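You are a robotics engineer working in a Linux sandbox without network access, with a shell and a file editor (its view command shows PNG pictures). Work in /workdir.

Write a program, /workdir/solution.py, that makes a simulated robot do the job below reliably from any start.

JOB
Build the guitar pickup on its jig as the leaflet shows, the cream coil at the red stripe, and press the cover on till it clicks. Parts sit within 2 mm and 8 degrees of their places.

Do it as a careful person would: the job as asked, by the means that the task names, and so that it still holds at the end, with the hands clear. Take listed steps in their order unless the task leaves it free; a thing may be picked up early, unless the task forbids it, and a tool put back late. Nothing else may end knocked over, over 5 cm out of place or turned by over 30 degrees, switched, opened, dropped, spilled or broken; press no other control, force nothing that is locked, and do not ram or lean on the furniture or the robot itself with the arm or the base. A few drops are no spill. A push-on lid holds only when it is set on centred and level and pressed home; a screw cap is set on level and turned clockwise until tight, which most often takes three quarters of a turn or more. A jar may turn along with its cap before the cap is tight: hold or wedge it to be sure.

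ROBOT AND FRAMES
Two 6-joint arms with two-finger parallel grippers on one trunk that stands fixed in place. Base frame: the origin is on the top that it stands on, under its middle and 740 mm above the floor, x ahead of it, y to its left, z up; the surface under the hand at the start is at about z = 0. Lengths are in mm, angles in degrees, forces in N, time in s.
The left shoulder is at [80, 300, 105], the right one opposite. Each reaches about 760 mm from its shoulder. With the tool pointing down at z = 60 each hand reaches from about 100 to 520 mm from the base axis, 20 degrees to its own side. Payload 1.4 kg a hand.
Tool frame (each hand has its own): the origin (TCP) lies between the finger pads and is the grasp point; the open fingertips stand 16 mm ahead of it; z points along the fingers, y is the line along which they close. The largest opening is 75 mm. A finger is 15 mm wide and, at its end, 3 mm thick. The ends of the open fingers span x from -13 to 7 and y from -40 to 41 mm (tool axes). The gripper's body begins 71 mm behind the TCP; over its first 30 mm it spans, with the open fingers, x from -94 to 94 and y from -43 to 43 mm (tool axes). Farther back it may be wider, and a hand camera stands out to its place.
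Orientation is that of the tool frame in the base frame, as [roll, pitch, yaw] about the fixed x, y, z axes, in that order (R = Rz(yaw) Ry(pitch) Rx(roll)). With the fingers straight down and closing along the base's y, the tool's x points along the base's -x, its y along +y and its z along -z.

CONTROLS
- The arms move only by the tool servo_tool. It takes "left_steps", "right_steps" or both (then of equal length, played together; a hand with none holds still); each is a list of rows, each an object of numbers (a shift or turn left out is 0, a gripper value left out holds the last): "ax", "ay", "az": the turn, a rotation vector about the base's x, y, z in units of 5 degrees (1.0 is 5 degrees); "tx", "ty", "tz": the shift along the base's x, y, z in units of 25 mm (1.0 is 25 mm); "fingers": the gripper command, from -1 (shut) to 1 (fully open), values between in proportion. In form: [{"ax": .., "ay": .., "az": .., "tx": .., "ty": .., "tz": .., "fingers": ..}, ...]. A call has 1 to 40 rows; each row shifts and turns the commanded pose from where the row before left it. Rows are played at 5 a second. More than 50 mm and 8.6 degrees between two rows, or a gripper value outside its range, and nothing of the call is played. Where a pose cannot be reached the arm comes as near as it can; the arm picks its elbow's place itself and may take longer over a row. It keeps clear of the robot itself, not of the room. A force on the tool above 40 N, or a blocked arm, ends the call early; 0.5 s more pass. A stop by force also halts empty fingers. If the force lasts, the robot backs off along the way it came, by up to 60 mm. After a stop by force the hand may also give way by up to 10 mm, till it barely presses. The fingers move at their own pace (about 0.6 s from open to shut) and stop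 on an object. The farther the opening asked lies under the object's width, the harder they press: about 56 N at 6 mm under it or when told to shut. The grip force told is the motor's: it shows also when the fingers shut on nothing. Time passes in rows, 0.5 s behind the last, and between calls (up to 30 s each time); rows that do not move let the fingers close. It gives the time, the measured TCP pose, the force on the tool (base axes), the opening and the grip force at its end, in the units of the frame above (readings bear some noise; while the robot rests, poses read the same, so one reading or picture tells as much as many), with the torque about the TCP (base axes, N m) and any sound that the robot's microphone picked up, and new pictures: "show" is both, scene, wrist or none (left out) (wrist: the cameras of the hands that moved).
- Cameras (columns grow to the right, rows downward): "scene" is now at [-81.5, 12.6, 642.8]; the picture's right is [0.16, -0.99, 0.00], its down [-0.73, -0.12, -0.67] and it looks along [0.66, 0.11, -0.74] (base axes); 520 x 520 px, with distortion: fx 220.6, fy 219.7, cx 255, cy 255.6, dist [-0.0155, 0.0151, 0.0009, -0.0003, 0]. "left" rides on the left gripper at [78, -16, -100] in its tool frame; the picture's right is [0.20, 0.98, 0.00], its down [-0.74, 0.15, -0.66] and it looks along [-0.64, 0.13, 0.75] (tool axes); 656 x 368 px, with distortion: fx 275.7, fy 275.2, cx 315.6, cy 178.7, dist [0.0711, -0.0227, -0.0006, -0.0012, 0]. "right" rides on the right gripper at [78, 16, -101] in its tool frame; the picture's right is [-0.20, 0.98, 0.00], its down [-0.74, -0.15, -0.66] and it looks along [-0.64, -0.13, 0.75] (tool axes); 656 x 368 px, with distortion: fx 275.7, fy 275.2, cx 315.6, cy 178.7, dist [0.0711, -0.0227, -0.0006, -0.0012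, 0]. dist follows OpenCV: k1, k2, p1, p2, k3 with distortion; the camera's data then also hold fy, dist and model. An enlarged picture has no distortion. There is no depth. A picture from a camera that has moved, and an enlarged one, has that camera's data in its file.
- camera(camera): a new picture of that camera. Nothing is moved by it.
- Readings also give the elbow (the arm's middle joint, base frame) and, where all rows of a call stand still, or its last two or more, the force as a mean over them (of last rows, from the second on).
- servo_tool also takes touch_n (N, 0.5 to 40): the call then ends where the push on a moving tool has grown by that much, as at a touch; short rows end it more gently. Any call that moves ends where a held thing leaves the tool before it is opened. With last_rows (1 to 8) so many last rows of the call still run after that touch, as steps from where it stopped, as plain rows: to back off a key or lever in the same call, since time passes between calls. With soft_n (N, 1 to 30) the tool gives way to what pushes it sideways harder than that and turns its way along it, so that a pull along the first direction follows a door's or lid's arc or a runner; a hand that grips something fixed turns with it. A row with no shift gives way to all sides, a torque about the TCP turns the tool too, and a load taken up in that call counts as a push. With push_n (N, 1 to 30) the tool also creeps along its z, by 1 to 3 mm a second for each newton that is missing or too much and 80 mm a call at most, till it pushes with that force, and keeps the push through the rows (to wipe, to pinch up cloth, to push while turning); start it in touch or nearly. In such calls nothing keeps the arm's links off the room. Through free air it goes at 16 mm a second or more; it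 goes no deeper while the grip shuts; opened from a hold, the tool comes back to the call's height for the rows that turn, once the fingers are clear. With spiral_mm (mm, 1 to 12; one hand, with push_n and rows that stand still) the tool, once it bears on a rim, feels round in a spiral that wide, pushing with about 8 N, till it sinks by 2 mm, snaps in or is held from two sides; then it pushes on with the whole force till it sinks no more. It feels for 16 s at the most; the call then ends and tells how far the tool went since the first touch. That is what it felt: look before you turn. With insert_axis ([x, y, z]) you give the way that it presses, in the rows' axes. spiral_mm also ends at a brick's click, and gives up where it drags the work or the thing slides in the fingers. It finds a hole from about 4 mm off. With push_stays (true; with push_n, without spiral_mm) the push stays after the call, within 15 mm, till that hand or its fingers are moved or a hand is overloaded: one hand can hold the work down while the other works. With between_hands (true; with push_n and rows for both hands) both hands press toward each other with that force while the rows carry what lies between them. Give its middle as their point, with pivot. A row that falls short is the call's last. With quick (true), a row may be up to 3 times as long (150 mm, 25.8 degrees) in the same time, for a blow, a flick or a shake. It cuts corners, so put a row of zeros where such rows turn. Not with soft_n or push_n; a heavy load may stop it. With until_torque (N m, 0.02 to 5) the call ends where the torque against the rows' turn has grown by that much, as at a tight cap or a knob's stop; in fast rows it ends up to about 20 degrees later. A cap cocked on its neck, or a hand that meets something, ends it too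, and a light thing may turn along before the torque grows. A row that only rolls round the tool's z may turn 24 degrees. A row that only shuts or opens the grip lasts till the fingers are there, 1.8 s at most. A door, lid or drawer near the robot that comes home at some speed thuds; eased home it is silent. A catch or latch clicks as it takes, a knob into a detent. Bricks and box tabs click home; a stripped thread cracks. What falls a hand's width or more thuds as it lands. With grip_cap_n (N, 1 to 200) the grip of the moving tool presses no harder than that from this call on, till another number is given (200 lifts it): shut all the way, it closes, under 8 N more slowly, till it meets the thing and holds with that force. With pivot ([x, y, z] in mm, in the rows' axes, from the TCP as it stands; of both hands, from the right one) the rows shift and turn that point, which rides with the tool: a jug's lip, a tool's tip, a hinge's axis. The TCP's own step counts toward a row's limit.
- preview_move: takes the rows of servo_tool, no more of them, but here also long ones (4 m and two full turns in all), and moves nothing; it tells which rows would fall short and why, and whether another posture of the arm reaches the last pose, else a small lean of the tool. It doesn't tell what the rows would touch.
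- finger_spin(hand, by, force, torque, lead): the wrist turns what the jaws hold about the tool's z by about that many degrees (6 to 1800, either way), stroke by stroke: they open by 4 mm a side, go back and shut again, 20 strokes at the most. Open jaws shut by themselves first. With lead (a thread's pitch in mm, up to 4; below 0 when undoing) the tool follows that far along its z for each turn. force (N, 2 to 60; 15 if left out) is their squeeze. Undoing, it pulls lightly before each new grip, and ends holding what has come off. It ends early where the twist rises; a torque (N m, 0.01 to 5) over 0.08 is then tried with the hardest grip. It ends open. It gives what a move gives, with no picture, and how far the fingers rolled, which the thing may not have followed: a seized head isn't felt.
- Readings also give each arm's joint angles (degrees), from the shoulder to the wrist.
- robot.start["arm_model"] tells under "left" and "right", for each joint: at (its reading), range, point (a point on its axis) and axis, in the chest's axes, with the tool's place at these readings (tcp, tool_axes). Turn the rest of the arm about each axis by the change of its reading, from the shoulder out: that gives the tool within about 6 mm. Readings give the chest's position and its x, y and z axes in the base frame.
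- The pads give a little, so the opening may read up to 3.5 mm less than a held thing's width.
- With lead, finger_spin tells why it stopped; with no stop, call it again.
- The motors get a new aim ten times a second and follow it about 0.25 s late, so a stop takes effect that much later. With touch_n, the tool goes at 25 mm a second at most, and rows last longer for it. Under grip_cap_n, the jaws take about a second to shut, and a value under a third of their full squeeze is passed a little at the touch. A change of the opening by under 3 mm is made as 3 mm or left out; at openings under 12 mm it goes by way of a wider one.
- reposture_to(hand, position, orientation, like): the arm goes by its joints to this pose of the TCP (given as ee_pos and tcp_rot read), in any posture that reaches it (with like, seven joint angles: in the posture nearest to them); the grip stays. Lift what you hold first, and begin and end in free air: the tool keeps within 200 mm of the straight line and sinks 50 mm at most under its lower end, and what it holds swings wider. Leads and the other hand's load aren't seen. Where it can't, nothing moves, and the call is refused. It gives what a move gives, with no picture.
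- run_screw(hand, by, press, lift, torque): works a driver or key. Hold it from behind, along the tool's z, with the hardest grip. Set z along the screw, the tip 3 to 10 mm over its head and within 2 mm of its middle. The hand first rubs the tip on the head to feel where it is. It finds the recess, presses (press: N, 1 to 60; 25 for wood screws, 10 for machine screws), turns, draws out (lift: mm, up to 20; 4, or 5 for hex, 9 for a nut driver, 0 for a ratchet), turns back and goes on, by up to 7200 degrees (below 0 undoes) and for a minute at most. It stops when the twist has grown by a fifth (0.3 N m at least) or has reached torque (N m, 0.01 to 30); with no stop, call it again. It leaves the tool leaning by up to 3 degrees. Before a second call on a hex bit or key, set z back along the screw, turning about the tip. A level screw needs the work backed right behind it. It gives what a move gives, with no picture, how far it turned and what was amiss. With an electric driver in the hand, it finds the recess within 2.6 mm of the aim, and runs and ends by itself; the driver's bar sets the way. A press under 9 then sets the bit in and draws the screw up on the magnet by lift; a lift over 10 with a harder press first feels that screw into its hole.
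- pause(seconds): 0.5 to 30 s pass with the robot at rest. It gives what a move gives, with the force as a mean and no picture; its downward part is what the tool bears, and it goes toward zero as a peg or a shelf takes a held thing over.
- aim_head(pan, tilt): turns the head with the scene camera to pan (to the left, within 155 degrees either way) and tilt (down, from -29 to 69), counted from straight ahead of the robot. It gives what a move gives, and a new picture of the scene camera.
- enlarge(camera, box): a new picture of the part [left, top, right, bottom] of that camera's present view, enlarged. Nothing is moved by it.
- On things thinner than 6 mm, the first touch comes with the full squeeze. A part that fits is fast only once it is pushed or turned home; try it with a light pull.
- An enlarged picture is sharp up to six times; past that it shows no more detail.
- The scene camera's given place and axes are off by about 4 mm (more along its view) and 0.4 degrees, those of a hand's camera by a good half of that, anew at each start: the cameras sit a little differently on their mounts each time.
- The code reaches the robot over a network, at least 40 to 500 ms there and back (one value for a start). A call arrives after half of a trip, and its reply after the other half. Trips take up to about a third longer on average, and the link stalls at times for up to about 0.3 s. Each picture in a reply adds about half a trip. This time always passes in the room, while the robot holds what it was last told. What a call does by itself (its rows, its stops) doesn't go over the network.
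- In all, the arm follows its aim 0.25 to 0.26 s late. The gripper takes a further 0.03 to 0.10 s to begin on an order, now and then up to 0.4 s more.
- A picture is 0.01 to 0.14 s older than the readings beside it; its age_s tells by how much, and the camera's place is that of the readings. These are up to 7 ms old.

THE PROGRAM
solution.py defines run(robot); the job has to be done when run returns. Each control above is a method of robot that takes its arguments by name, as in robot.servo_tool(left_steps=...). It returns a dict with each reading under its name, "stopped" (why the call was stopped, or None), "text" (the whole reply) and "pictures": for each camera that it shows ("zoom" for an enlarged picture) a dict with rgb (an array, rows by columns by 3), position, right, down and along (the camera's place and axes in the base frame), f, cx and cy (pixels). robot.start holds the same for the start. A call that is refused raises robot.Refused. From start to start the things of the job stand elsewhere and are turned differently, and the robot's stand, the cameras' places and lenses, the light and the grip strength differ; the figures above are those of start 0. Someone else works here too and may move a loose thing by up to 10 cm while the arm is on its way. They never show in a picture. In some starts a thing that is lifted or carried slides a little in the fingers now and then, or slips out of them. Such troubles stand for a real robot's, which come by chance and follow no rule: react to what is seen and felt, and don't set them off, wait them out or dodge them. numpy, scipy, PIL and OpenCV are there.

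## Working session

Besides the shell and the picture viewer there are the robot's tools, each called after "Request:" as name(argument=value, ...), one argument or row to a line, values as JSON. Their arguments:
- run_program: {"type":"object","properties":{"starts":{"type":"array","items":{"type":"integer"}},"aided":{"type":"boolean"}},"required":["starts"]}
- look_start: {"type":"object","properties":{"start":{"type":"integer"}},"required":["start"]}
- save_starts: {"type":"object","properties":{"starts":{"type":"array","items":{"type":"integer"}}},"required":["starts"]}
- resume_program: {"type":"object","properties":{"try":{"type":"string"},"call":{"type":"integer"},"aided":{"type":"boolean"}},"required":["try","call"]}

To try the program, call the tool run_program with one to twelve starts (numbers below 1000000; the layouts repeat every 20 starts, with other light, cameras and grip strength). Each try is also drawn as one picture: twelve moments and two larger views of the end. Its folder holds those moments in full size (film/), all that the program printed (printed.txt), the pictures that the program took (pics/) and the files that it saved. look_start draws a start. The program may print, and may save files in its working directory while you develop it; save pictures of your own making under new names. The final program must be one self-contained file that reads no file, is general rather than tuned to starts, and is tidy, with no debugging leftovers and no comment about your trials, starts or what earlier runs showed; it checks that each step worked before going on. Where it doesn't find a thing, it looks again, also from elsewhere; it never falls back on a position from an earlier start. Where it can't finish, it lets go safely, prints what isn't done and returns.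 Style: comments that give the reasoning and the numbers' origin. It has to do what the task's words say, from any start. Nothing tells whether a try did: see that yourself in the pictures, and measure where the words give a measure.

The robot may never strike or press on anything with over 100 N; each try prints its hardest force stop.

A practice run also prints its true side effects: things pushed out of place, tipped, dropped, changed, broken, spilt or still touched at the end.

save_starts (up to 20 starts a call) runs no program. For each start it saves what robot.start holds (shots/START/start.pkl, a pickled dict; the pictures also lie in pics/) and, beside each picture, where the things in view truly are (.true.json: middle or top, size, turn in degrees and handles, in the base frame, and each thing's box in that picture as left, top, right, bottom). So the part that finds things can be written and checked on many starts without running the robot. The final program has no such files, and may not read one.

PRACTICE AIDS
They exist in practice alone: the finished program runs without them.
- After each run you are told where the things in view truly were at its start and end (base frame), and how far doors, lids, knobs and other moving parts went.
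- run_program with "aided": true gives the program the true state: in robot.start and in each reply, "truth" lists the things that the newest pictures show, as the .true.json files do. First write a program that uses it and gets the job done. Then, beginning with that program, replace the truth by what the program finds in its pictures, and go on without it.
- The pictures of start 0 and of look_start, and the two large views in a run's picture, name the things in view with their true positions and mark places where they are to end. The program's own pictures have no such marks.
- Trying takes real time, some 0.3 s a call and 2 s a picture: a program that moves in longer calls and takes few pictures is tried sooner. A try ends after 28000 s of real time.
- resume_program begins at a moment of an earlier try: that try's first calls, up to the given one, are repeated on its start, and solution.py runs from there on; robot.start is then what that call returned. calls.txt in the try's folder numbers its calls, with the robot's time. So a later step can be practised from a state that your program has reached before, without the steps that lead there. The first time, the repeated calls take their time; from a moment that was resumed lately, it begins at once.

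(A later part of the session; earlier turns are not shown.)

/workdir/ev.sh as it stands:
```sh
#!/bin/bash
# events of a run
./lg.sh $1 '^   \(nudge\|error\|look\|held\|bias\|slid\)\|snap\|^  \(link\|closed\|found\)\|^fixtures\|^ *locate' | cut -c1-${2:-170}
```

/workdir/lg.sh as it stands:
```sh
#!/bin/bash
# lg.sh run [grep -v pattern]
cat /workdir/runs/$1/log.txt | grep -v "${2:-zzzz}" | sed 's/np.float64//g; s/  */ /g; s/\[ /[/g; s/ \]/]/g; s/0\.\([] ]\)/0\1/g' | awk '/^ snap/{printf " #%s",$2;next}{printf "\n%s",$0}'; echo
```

Request:
run_program(
  starts=[2,4,6,5,7,9],
)

```text
start 2: the program ran to its end; ended at 1340 s after 822 calls; force stops 0; side effects: none; picture: runs/034_start2/film.png
truly, at the start (base frame, mm): pickup baseplate middle [304.0, 320.0, 29.0], turned -93.0 degrees; bar magnet middle [299.0, 235.0, 23.0], turned -93.0 degrees; maple spacer middle [249.0, 238.0, 23.0], turned -93.0 degrees; maple spacer middle [204.0, 241.0, 23.0], turned -93.0 degrees; cream coil bobbin middle [234.0, 338.0, 18.0], turned -55.0 degrees; black coil bobbin middle [154.0, 326.0, 9.0], turned -97.0 degrees; open pickup cover middle [354.0, -143.0, 19.0], turned 148.0 degrees; blue harness lead middle [399.0, -270.0, 2.0]; blue harness lead middle [399.0, -340.0, 2.0]; blue mini plug middle [324.0, -288.0, 5.0], turned 90.0 degrees; blue mini plug middle [324.0, -322.0, 5.0], turned 90.0 degrees; blue mini plug middle [324.0, -252.0, 5.0], turned 90.0 degrees; blue mini plug middle [324.0, -358.0, 5.0], turned 90.0 degrees; blue harness lead middle [399.0, -410.0, 2.0]; blue mini plug middle [324.0, -392.0, 5.0], turned 90.0 degrees; coil parts board middle [257.0, 283.0, 14.0], turned -93.0 degrees
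truly, at the end (base frame, mm): pickup baseplate middle [250.0, 79.0, 33.0], turned 90.0 degrees; cream coil bobbin middle [241.0, 79.0, 45.0], turned -90.0 degrees; black coil bobbin middle [259.0, 79.0, 45.0], turned 90.0 degrees; silver pole piece middle [241.0, 64.0, 42.0], turned 101.0 degrees; silver pole piece middle [241.0, 74.0, 42.0], turned -19.0 degrees; silver pole piece middle [241.0, 85.0, 42.0], turned 40.0 degrees; silver pole piece middle [241.0, 105.0, 42.0], turned -36.0 degrees; silver pole piece middle [241.0, 54.0, 42.0], turned -145.0 degrees; silver pole piece middle [241.0, 95.0, 42.0], turned 25.0 degrees; gold pole piece middle [259.0, 54.0, 42.0], turned 139.0 degrees; gold pole piece middle [259.0, 84.0, 42.0], turned 165.0 degrees; gold pole piece middle [259.0, 94.0, 42.0], turned 160.0 degrees; gold pole piece middle [259.0, 74.0, 42.0], turned -132.0 degrees; gold pole piece middle [259.0, 64.0, 42.0], turned -99.0 degrees; gold pole piece middle [259.0, 104.0, 42.0], turned 11.0 degrees; open pickup cover middle [250.0, 79.0, 42.0], turned -91.0 degrees
The pickup is built.

start 4: the program ran to its end; ended at 1044 s after 623 calls; force stops 0; side effects: none; picture: runs/034_start4/film.png
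truly, at the start (base frame, mm): pickup baseplate middle [348.0, 284.0, 29.0], turned -86.0 degrees; bar magnet middle [354.0, 200.0, 23.0], turned -86.0 degrees; maple spacer middle [304.0, 196.0, 23.0], turned -86.0 degrees; maple spacer middle [260.0, 193.0, 23.0], turned -86.0 degrees; cream coil bobbin middle [276.0, 127.0, 6.0], turned -162.0 degrees; black coil bobbin middle [268.0, 311.0, 18.0], turned -11.0 degrees; gold pole piece middle [391.0, -72.0, 9.0], turned -12.0 degrees; gold pole piece middle [386.0, -160.0, 21.0], turned 60.0 degrees; gold pole piece middle [387.0, -129.0, 21.0], turned 100.0 degrees; open pickup cover middle [387.0, -230.0, 22.0], turned -147.0 degrees; blue mini plug middle [374.0, -302.0, 5.0], turned 90.0 degrees; blue mini plug middle [374.0, -338.0, 5.0], turned 90.0 degrees; red mini plug middle [374.0, 362.0, 5.0], turned 90.0 degrees; blue harness lead middle [449.0, -320.0, 2.0]; blue mini plug middle [374.0, -372.0, 5.0], turned 90.0 degrees; coil parts board middle [306.0, 241.0, 14.0], turned -86.0 degrees
truly, at the end (base frame, mm): pickup baseplate middle [300.0, 30.0, 33.0], turned -90.0 degrees; bar magnet middle [300.0, 29.0, 36.0], turned -90.0 degrees; cream coil bobbin middle [291.0, 29.0, 45.0], turned -90.0 degrees; black coil bobbin middle [309.0, 29.0, 45.0], turned -90.0 degrees; silver pole piece middle [291.0, 14.0, 42.0], turned 64.0 degrees; silver pole piece middle [291.0, 54.0, 42.0], turned -109.0 degrees; silver pole piece middle [291.0, 4.0, 42.0], turned -3.0 degrees; silver pole piece middle [291.0, 44.0, 42.0], turned -172.0 degrees; silver pole piece middle [291.0, 24.0, 42.0], turned 58.0 degrees; silver pole piece middle [291.0, 34.0, 42.0], turned 94.0 degrees; gold pole piece middle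 [309.0, 34.0, 42.0], turned -107.0 degrees; gold pole piece middle [309.0, 54.0, 42.0], turned 106.0 degrees; gold pole piece middle [309.0, 14.0, 42.0], turned 136.0 degrees; gold pole piece middle [309.0, 24.0, 42.0], turned 44.0 degrees; gold pole piece middle [309.0, 44.0, 42.0], turned 169.0 degrees; gold pole piece middle [309.0, 4.0, 42.0], turned -104.0 degrees
The pickup is built.

start 6: the program ran to its end; ended at 1280 s after 813 calls; force stops 0; side effects: none; picture: runs/034_start6/film.png
truly, at the start (base frame, mm): pickup baseplate middle [350.0, 125.0, 29.0], turned -90.0 degrees; bar magnet middle [350.0, 40.0, 23.0], turned -90.0 degrees; maple spacer middle [300.0, 40.0, 23.0], turned -90.0 degrees; maple spacer middle [255.0, 40.0, 23.0], turned -90.0 degrees; cream coil bobbin middle [204.0, 115.0, 6.0], turned -72.0 degrees; black coil bobbin middle [297.0, 125.0, 18.0], turned -90.0 degrees; silver pole piece middle [397.0, -365.0, 9.0], turned 5.0 degrees; silver pole piece middle [394.0, -233.0, 9.0], turned -163.0 degrees; silver pole piece middle [378.0, -264.0, 21.0], turned -61.0 degrees; silver pole piece middle [364.0, -220.0, 2.0], turned 0.0 degrees; gold pole piece middle [322.0, -424.0, 9.0], turned 62.0 degrees; gold pole piece middle [345.0, -381.0, 21.0], turned -141.0 degrees; open pickup cover middle [334.0, -314.0, 22.0], turned 76.0 degrees; red mini plug middle [374.0, 282.0, 5.0], turned 90.0 degrees; red mini plug middle [374.0, 318.0, 5.0], turned 90.0 degrees; red mini plug middle [374.0, 248.0, 5.0], turned 90.0 degrees
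truly, at the end (base frame, mm): pickup baseplate middle [300.0, -120.0, 33.0], turned -90.0 degrees; cream coil bobbin middle [291.0, -121.0, 45.0], turned 90.0 degrees; black coil bobbin middle [309.0, -121.0, 45.0], turned -90.0 degrees; silver pole piece middle [291.0, -95.0, 42.0], turned -63.0 degrees; silver pole piece middle [291.0, -135.0, 42.0], turned 37.0 degrees; silver pole piece middle [291.0, -105.0, 42.0], turned -112.0 degrees; silver pole piece middle [291.0, -125.0, 42.0], turned -29.0 degrees; silver pole piece middle [291.0, -146.0, 42.0], turned 88.0 degrees; silver pole piece middle [291.0, -116.0, 42.0], turned 77.0 degrees; gold pole piece middle [309.0, -116.0, 42.0], turned 161.0 degrees; gold pole piece middle [309.0, -96.0, 42.0], turned 140.0 degrees; gold pole piece middle [309.0, -126.0, 42.0], turned -99.0 degrees; gold pole piece middle [309.0, -136.0, 42.0], turned 109.0 degrees; gold pole piece middle [309.0, -146.0, 42.0], turned 152.0 degrees; gold pole piece middle [309.0, -106.0, 42.0], turned -81.0 degrees; open pickup cover middle [300.0, -120.0, 42.0], turned 89.0 degrees
The pickup is built.

start 5: the program ran to its end; ended at 1559 s after 931 calls; force stops 0; side effects: none; picture: runs/034_start5/film.png
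truly, at the start (base frame, mm): pickup baseplate middle [300.0, 125.0, 29.0], turned -90.0 degrees; bar magnet middle [300.0, 40.0, 23.0], turned -90.0 degrees; maple spacer middle [250.0, 40.0, 23.0], turned -90.0 degrees; maple spacer middle [205.0, 40.0, 23.0], turned -90.0 degrees; cream coil bobbin middle [208.0, 105.0, 18.0], turned 151.0 degrees; black coil bobbin middle [351.0, 134.0, 6.0], turned 86.0 degrees; gold pole piece middle [270.0, -406.0, 21.0], turned -101.0 degrees; gold pole piece middle [295.0, -416.0, 21.0], turned -95.0 degrees; open pickup cover middle [312.0, -360.0, 22.0], turned 80.0 degrees; yellow scrap tray middle [215.0, -632.0, 13.0], turned -90.0 degrees; red harness lead middle [399.0, 300.0, 2.0]; red harness lead middle [399.0, 230.0, 2.0]; red mini plug middle [324.0, 282.0, 5.0], turned 90.0 degrees; red mini plug middle [324.0, 318.0, 5.0], turned 90.0 degrees; red harness lead middle [399.0, 370.0, 2.0]; red mini plug middle [324.0, 248.0, 5.0], turned 90.0 degrees
truly, at the end (base frame, mm): pickup baseplate middle [250.0, -120.0, 33.0], turned -91.0 degrees; cream coil bobbin middle [241.0, -120.0, 45.0], turned 89.0 degrees; black coil bobbin middle [259.0, -121.0, 45.0], turned 89.0 degrees; open pickup cover middle [312.0, -360.0, 22.0], turned 80.0 degrees; yellow scrap tray middle [215.0, -632.0, 13.0], turned -90.0 degrees; blue mini plug middle [324.0, -522.0, 5.0], turned 90.0 degrees; blue mini plug middle [324.0, -488.0, 5.0], turned 90.0 degrees; blue mini plug middle [324.0, -558.0, 5.0], turned 90.0 degrees; yellow mini plug middle [324.0, 458.0, 5.0], turned 90.0 degrees; blue mini plug middle [324.0, -452.0, 5.0], turned 90.0 degrees; blue mini plug middle [324.0, -592.0, 5.0], turned 90.0 degrees;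 pole piece board middle [256.0, -325.0, 10.0], turned -90.0 degrees; yellow mini plug middle [324.0, 422.0, 5.0], turned 90.0 degrees; blue mini plug middle [324.0, -628.0, 5.0], turned 90.0 degrees; red mini plug middle [324.0, 388.0, 5.0], turned 90.0 degrees; red mini plug middle [324.0, 352.0, 5.0], turned 90.0 degrees
Stopped: no gold pole is to be found.
Not done: gold pole, cover

start 7: the program ran to its end; ended at 772 s after 608 calls; force stops 0; side effects: none; picture: runs/034_start7/film.png
truly, at the start (base frame, mm): pickup baseplate middle [350.0, 225.0, 29.0], turned -90.0 degrees; bar magnet middle [350.0, 140.0, 23.0], turned -90.0 degrees; maple spacer middle [300.0, 140.0, 23.0], turned -90.0 degrees; maple spacer middle [255.0, 140.0, 23.0], turned -90.0 degrees; cream coil bobbin middle [400.0, 113.0, 6.0], turned -86.0 degrees; black coil bobbin middle [235.0, 230.0, 18.0], turned -16.0 degrees; silver pole piece middle [381.0, -160.0, 21.0], turned -110.0 degrees; silver pole piece middle [394.0, -198.0, 9.0], turned -34.0 degrees; gold pole piece middle [351.0, -280.0, 21.0], turned -141.0 degrees; gold pole piece middle [400.0, -247.0, 9.0], turned -179.0 degrees; open pickup cover middle [353.0, -225.0, 22.0], turned -90.0 degrees; red mini plug middle [374.0, 312.0, 5.0], turned 90.0 degrees; red mini plug middle [374.0, 348.0, 5.0], turned 90.0 degrees; red harness lead middle [449.0, 330.0, 2.0]; blue mini plug middle [374.0, -352.0, 5.0], turned 90.0 degrees; red mini plug middle [374.0, 382.0, 5.0], turned 90.0 degrees
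truly, at the end (base frame, mm): pickup baseplate middle [300.0, -21.0, 33.0], turned -90.0 degrees; bar magnet middle [300.0, -20.0, 36.0], turned -90.0 degrees; cream coil bobbin middle [291.0, -21.0, 45.0], turned -90.0 degrees; black coil bobbin middle [309.0, -21.0, 45.0], turned 90.0 degrees; silver pole piece middle [291.0, -16.0, 42.0], turned -90.0 degrees; silver pole piece middle [291.0, -6.0, 42.0], turned -86.0 degrees; silver pole piece middle [291.0, -26.0, 42.0], turned 88.0 degrees; silver pole piece middle [291.0, -36.0, 42.0], turned 150.0 degrees; silver pole piece middle [291.0, 4.0, 42.0], turned -87.0 degrees; silver pole piece middle [291.0, -46.0, 42.0], turned 9.0 degrees; gold pole piece middle [309.0, -46.0, 42.0], turned -41.0 degrees; gold pole piece middle [309.0, -6.0, 42.0], turned -43.0 degrees; gold pole piece middle [309.0, -16.0, 42.0], turned 116.0 degrees; gold pole piece middle [309.0, -36.0, 42.0], turned 136.0 degrees; gold pole piece middle [309.0, 4.0, 42.0], turned -105.0 degrees; gold pole piece middle [309.0, -26.0, 42.0], turned -139.0 degrees
The pickup is built.

start 9: the program ran to its end; ended at 1177 s after 823 calls; force stops 0; side effects: none; picture: runs/034_start9/film.png
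truly, at the start (base frame, mm): pickup baseplate middle [350.0, 325.0, 29.0], turned -90.0 degrees; bar magnet middle [350.0, 240.0, 23.0], turned -90.0 degrees; maple spacer middle [300.0, 240.0, 23.0], turned -90.0 degrees; maple spacer middle [255.0, 240.0, 23.0], turned -90.0 degrees; cream coil bobbin middle [404.0, 222.0, 14.0], turned -143.0 degrees; black coil bobbin middle [202.0, 216.0, 6.0], turned -73.0 degrees; silver pole piece middle [401.0, -75.0, 9.0], turned -116.0 degrees; gold pole piece middle [395.0, -199.0, 9.0], turned -179.0 degrees; gold pole piece middle [402.0, -95.0, 9.0], turned -80.0 degrees; open pickup cover middle [344.0, -201.0, 22.0], turned 125.0 degrees; blue mini plug middle [374.0, -288.0, 5.0], turned 90.0 degrees; blue mini plug middle [374.0, -322.0, 5.0], turned 90.0 degrees; blue mini plug middle [374.0, -252.0, 5.0], turned 90.0 degrees; blue harness lead middle [449.0, -270.0, 2.0]; blue mini plug middle [374.0, -358.0, 5.0], turned 90.0 degrees; blue harness lead middle [449.0, -340.0, 2.0]
truly, at the end (base frame, mm): pickup baseplate middle [300.0, 80.0, 33.0], turned 90.0 degrees; bar magnet middle [300.0, 80.0, 36.0], turned -90.0 degrees; cream coil bobbin middle [291.0, 80.0, 45.0], turned 90.0 degrees; black coil bobbin middle [309.0, 80.0, 45.0], turned -90.0 degrees; silver pole piece middle [291.0, 95.0, 42.0], turned -123.0 degrees; silver pole piece middle [291.0, 85.0, 42.0], turned 19.0 degrees; silver pole piece middle [291.0, 105.0, 42.0], turned 161.0 degrees; silver pole piece middle [291.0, 75.0, 42.0], turned 108.0 degrees; silver pole piece middle [291.0, 65.0, 42.0], turned 139.0 degrees; silver pole piece middle [291.0, 55.0, 42.0], turned -115.0 degrees; gold pole piece middle [309.0, 75.0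, 42.0], turned -12.0 degrees; gold pole piece middle [309.0, 95.0, 42.0], turned -87.0 degrees; gold pole piece middle [309.0, 55.0, 42.0], turned 45.0 degrees; gold pole piece middle [309.0, 65.0, 42.0], turned 158.0 degrees; gold pole piece middle [309.0, 85.0, 42.0], turned -175.0 degrees; gold pole piece middle [309.0, 105.0, 42.0], turned -142.0 degrees
The pickup is built.
```

```bash
cd /workdir; ./ev.sh 034_start5 170 | cut -c1-200 | tail -90
```

```text
SEARCH 30 35
FOLDED [8, 40]
SWEEP [447.74 -21.15 15.] []
SEARCH 31 35
SEARCH 32 35
SWEEP [347.74 78.85 15.] []
SEARCH 33 35
SWEEP [147.74 78.85 15.] []
SEARCH 34 35
SWEEP [447.74 78.85 15.] []
SEARCH 35 35
SEARCH 36 35
MAP co 0.76 pos0.44 pos0.44 pos0.41
== 17 gold pole try 1 call 834 t 1340.4 cpu 290
== 17 gold pole try 2 call 834 t 1340.4 cpu 300
grip pole [57.98 -426.03 9.] [-0 -0 1.] True right cost 0.6 4.76 11.76 tool [0.71 -0.71 -0 0.1 0.1 -0.99]
 revised False [0 0 0 0 0 0] []
== 17 gold pole try 3 call 837 t 1369.4 cpu 302
SEARCH 37 35
SWEEP [247.74 -321.15 15.] []
SEARCH 38 35
SWEEP [347.74 -321.15 15.] []
SEARCH 39 35
SWEEP [147.74 -321.15 15.] []
SEARCH 40 35
SWEEP [247.74 -421.15 15.] []
SEARCH 41 35
SWEEP [247.74 -221.15 15.] []
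SEARCH 42 35
SWEEP [247.74 -121.15 15.] []
SEARCH 43 35
SWEEP [347.74 -421.15 15.] []
SEARCH 44 35
SWEEP [347.74 -221.15 15.] []
SEARCH 45 35
SWEEP [147.74 -421.15 15.] []
SEARCH 46 35
SWEEP [147.74 -221.15 15.] []
SEARCH 47 35
SWEEP [447.74 -321.15 15.] []
SEARCH 48 35
SEARCH 49 35
SWEEP [247.74 -521.15 15.] []
SEARCH 50 35
SWEEP [347.74 -121.15 15.] []
SEARCH 51 35
SWEEP [147.74 -121.15 15.] []
SEARCH 52 35
SWEEP [247.74 -21.15 15.] []
SEARCH 53 35
FOLDED [-20, 21]
SWEEP [347.74 -521.15 15.] []
SEARCH 54 35
SWEEP [447.74 -421.15 15.] []
SEARCH 55 35
SWEEP [447.74 -221.15 15.] []
SEARCH 56 35
SWEEP [47.74 -421.15 15.] [('silver', array([78.74, -387.09, 9.01]), (0.51))]
SEARCH 57 35
SEARCH 58 35
SWEEP [147.74 -521.15 15.] []
SEARCH 59 35
FOLDED [-12, 29]
SWEEP [347.74 -21.15 15.] []
SEARCH 60 35
SWEEP [147.74 -21.15 15.] []
SEARCH 61 35
FOLDED [-27, 3, -1, -4]
SWEEP [447.74 -521.15 15.] []
SEARCH 62 35
FOLDED [-28, 10, 55]
SWEEP [447.74 -121.15 15.] []
SEARCH 63 35
SWEEP [47.74 -521.15 15.] []
SEARCH 64 35
SEARCH 65 35
SWEEP [247.74 78.85 15.] []
SEARCH 66 35
FOLDED [7, 39]
SWEEP [447.74 -21.15 15.] []
SEARCH 67 35
SEARCH 68 35
SWEEP [347.74 78.85 15.] []
SEARCH 69 35
SWEEP [147.74 78.85 15.] []
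SEARCH 70 35
SWEEP [447.74 78.85 15.] []
SEARCH 71 35
SEARCH 72 35
END ['gold pole', 'cover'] 1558.6 cpu 336 MB 461
```

View /workdir/runs/034_start5/film.png

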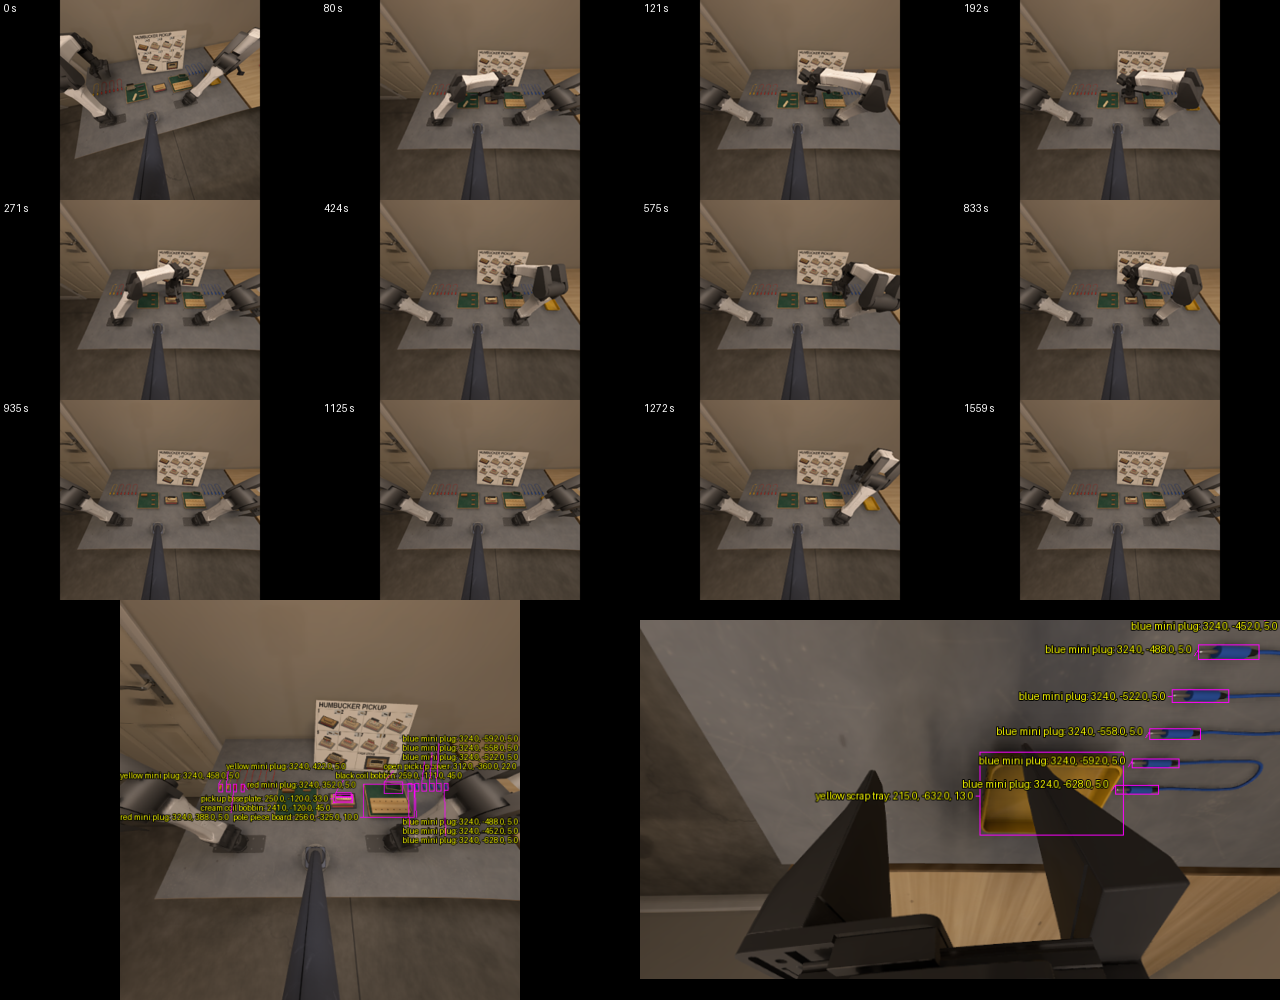

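```bash
cd /workdir; ./ev.sh 034_start5 170 | cut -c1-220 | grep -v '^SEARCH\|^SWEEP.*\[\]$\|^FOLDED' | head -130
```

```text
mount left [0.49 0.17 -2.87 -0.07 -0.09 0.02] [(0.58), (0.6)]
mount right [0.81 0.94 0.61 -0.14 0.01 -0.09] [(0.62), (0.61)]
MAP ba 0.65 mag0.72 spw0.72 spw0.69 boc0.81 bob0.57 co 0.76 pog0.79 pog0.69 pos0.67 pog0.67 pos0.66 pos0.64 pos0.61 pog0.60 pog0.59 pos0.57 pos0.45 pos0.38
== 0 baseplate try 0 call 15 t 11.0 cpu 31
grip baseplate [292.43 129.07 28.83] [0 0 1.] True left cost 0.6 36.0 43.0 tool [1. 0 0 0 -0.14 -0.99]
 PLACED [-0.21 0.36 -0.02 0.03 0.05 0.04] 0.78
== 1 magnet try 0 call 50 t 91.1 cpu 34
grip magnet [292.52 43.99 22.91] [0 0 1.] True right cost 0.0 12.3 19.3 tool [-1. -0 -0 0 -0 -1.]
 PLACED [-0.19 -0.21 -0.01 0.19 0.13 0.02] 0.86
== 2 spacer try 0 call 77 t 135.7 cpu 36
grip spacer [242.54 43.87 22.93] [0 0 1.] True right cost 0.0 4.0 11.0 tool [-1. -0 -0 0 -0 -1.]
 PLACED [0.09 -0.27 -0.04 0.05 -0 -0.18] 0.92
== 3 spacer try 0 call 108 t 172.6 cpu 39
grip spacer [197.53 43.76 22.93] [0 0 1.] True right cost 0.7 4.0 11.0 tool [-1. -0 -0 0 -0 -1.]
 PLACED [-0.15 -0.31 -0.05 0.06 -0.04 0.11] 0.88
== 4 cream coil try 0 call 132 t 205.7 cpu 42
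grip bobbin [199.89 108.54 18.55] [-0.02 0.01 1.] True right cost 0.0 66.7 73.7 tool [-0.87 0.5 -0.02 0.01 -0.02 -1.]
 PLACED [-0.27 -0.35 0.25 0.07 -0.13 -0.17] 0.91
== 5 black coil try 0 call 160 t 243.9 cpu 45
grip bobbin [342.96 137.57 5.55] [-0 0 1.] True left cost 0.6 66.7 73.7 tool [0.06 1. -0 0.14 -0.01 -0.99]
 PLACED [-0.14 0.18 -0 0.14 -0.06 -0.13] 0.94
== 6 silver pole try 0 call 185 t 285.6 cpu 47
grip pole [149.81 -214.26 9.] [0 -0 1.] True right cost 0.0 4.76 11.76 tool [0 1. -0 0 -0 -1.]
 revised True [0.15 -0.14 0 -0.01 0.01 0.22] [('silver', (0.49), np.float32(0.15))]
 PLACED [-0.01 -0 -0.19 0 -0.04 0] 0.57
 filling 0.13 0.17 0.52
== 7 silver pole try 0 call 213 t 332.6 cpu 51
grip pole [260.21 -318.06 21.] [-0 0 1.] True right cost 0.0 4.76 11.76 tool [-0 1. -0 -0 0 -1.]
 revised True [-0.01 0.05 -0 -0 -0 0.08] [('silver', (0.76), np.float32(0.2))]
 PLACED [0.06 -0.07 0.19 0.21 0.22 -0] 0.64
 filling 0.13 0.18 0.57
== 8 silver pole try 0 call 244 t 373.6 cpu 56
grip pole [331.19 -253.95 21.] [0 -0 1.] True right cost 0.0 4.76 11.76 tool [-0.26 0.97 -0 0 -0 -1.]
 revised True [-0.44 0.23 0.01 -0.07 0.04 0.11] [('silver', (0.59), np.float32(0.2))]
 PLACED [0.07 -0.07 0.15 0.22 0.26 -0] 0.67
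 filling 0.12 0.17 0.64
== 9 silver pole try 0 call 269 t 407.8 cpu 60
grip pole [291.01 -252.03 21.] [-0 0 1.] True right cost 0.0 4.76 11.76 tool [-0.26 0.97 0 -0 0 -1.]
 revised True [0.24 0.16 0.01 -0.01 0.02 0.21] [('silver', (0.72), np.float32(0.21))]
 PLACED [-0.01 -0.01 -0.23 0.07 -0.02 0] 0.64
 filling 0.12 0.17 0.63
== 10 silver pole try 0 call 297 t 446.5 cpu 65
grip pole [173.52 -300.4 21.] [0 -0 1.] True right cost 1.2 4.76 11.76 tool [0.71 0.71 0 -0.19 0.19 -0.96]
 revised True [-0.05 0.11 0.01 -0.02 0.08 -0.4] [('silver', (0.55), np.float32(0.24))]
 PLACED [-0.02 -0.1 -0.07 0.33 -0.08 0] 0.63
 filling 0.06 0.09 0.76
== 11 silver pole try 0 call 323 t 491.4 cpu 74
NO GRIP; inspecting [338.44 -270.88 2.37]
 revised False [0 0 0 0 0 0] []
== 11 silver pole try 1 call 326 t 495.8 cpu 75
NO GRIP; inspecting [405.53 -369.6 2.38]
 revised False [0 0 0 0 0 0] []
== 11 silver pole try 2 call 329 t 499.7 cpu 77
MAP co 0.76 pog0.79 pog0.71 pog0.69 pog0.58 pog0.58 pos0.45 pog0.37 pos0.36
== 11 silver pole try 3 call 341 t 506.6 cpu 94
NO GRIP; inspecting [190.11 -253.21 26.29]
 revised False [0 0 0 0 0 0] []
== 11 silver pole try 4 call 344 t 543.5 cpu 111
== 11 silver pole try 5 call 344 t 543.5 cpu 138
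SWEEP [247.74 -321.15 15.] [('gold', array([261.34, -369.05, 21.01]), (0.7))]
SWEEP [147.74 -321.15 15.] [('silver', array([155.98, -387.65, 9.]), (0.56)), ('gold', array([130.45, -380.02, 2.38]), (0.55))]
grip pole [155.98 -387.65 9.] [-0 -0 1.] True right cost 0.6 4.76 11.76 tool [-0.26 0.97 0 0.13 0.04 -0.99]
 revised True [0.1 0.12 0 0.02 -0 0.13] [('silver', (0.68), np.float32(0.06)), ('gold', (0.46), np.float32(0.95))]
 SLID
 PLACED [0.05 -0.07 0.14 0.24 0.17 0] 0.71
 filling 0.14 0.19 0.68
== 12 gold pole try 0 call 379 t 623.9 cpu 146
grip pole [261.34 -369.05 21.01] [0 -0 1.] True right cost 0.0 4.76 11.76 tool [0.26 0.97 0 0 -0 -1.]
 revised True [0.06 0.15 0.01 -0.04 0.07 0.2] [('gold', (0.77), np.float32(1.34)), ('gold', (0.7), np.float32(1.39))]
 PLACED [-0 0.01 0.09 -0.05 0.04 -0] 0.77
 filling 0.40 1.62 0.30
== 13 gold pole try 0 call 404 t 659.9 cpu 151
grip pole [263.43 -402.19 21.02] [-0 -0 1.] True right cost 0.0 4.76 11.76 tool [0.5 0.87 -0 -0 -0 -1.]
 revised True [0.09 0.11 -0 -0.03 0.07 -0.21] [('gold', (0.68), np.float32(1.29)), ('gold', (0.65), np.float32(1.39))]
 PLACED [0.05 -0.07 0.01 0.24 0.18 0] 0.8
 filling 0.41 1.63 0.28
== 14 gold pole try 0 call 436 t 705.9 cpu 156
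grip pole [288.47 -412.13 21.01] [-0 -0 1.] True right cost 0.0 4.76 11.76 tool [0.5 0.87 -0 -0 -0 -1.]
 revised True [0.46 0.09 -0 -0.05 0.06 -0.13] [('gold', (0.63), np.float32(1.29))]
 PLACED [0.05 -0.08 -0.01 0.25 0.19 0] 0.83
 filling 0.40 1.59 0.27
== 15 gold pole try 0 call 471 t 752.0 cpu 161
grip pole [238.16 -236.08 21.] [0 -0 1.] True right cost 0.0 4.76 11.76 tool [-0.26 0.97 -0 0 -0 -1.]
 revised True [-0.7 -0.17 0.01 0.05 0.02 0.28] [('gold', (0.63), np.float32(1.37))]
 PLACED [0.05 -0.06 0.05 0.2 0.18 0] 0.81
 filling 0.41 1.57 0.33
== 16 gold pole try 0 call 500 t 791.0 cpu 167
grip pole [183.04 -408.7 21.] [0 0 1.] True right cost 0.0 4.76 11.76 tool [0.87 0.5 0 0 0 -1.]
 revised True [0.08 -0.45 0 -0.03 0.04 0.48] [('gold', (0.55), np.float32(1.27))]
 PLACED [0.01 -0.04 -0.22 0.14 0.02 0] 0.53
 COVERED [(array([5.48, 4.78, 10.32]), (-0.0012413491407068185), (0.6398070502729207), 'gold')]
== 16 gold pole try 1 call 540 t 848.2 cpu 174
grip pole [256.73 -126.8 53.07] [-0 1. -0] True left cost 4.2 4.76 11.76 tool [-0.68 0.73 -0 -0.42 -0.39 -0.82]
NOT IN
 SLID
 POOR jig 0.24/52 pole_board 0.35/152 bobbin 0.31/106 baseplate 0.30/97
 SLID
 PLACED [-0.03 -0.02 12.53 -0.01 0.02 -0] 0.5
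TROUBLE the part is not to be seen in its place call 586
== 16 gold pole try 2 call 586 t 925.0 cpu 185
MAP co 0.76 pos0.35
 PLACED [-0.01 -0.01 -0.07 0.02 -0.02 0] 0.59
 filling 1.06 0.45 0.07
 PLACED [-0 -0.02 -0.07 0.06 -0.02 0] 0.56
 filling 1.05 0.54 0.09
NO GRIP; inspecting [165.22 -233.38 14.38]
 revised False [0 0 0 0 0 0] []
== 16 gold pole try 3 call 604 t 953.4 cpu 195
MAP co 0.76 pos0.44 pos0.37
grip pole [57.75 -425.68 8.99] [-0 0 1.] True right cost 0.0 4.76 11.76 tool [0.71 -0.71 -0 -0 0 -1.]
 revised False [0 0 0 0 0 0] []
== 16 gold pole try 4 call 619 t 973.7 cpu 203
grip pole [62.52 -440.26 9.] [0 0 1.] True right cost 0.0 4.76 11.76 tool [0.71 0.71 0 0 0 -1.]
 revised False [0 0 0 0 0 0] []
== 16 gold pole try 5 call 622 t 980.6 cpu 204
SWEEP [147.74 -321.15 15.] [('gold', array([131.09, -380.76, 2.39]), (0.66))]
grip pole [131.09 -380.76 2.39] [-0 1. -0] False right cost 5.7 18.0 22.0 tool [0.81 0.58 -0 -0.24 0.33 -0.91]
ASIDE [160 -120 2.68] [0 1. 0]
== 16 gold pole try 6 call 659 t 1049.0 cpu 218
NO GRIP; inspecting [160.83 -118.66 2.38]
 revised True [0.52 -0.63 0.01 -0 0.01 -7.78] [('gold', (0.62), np.float32(1.16))]
== 16 gold pole try 7 call 662 t 1057.0 cpu 225
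grip pole [161.35 -119.29 2.39] [0 1. 0] True right cost 4.8 4.76 11.76 tool [0.13 0.99 -0 0.64 -0.09 -0.77]
 PLACED [0.05 -0.01 -0.15 0.06 0.17 -0] 0.7
 filling -0.00 0.03 1.35
TROUBLE the part is not to be seen in its place call 702
== 16 gold pole try 8 call 702 t 1117.5 cpu 234
MAP co 0.76
 PLACED [0.03 -0.06 -0.01 0.18 0.12 -0] 0.74
```

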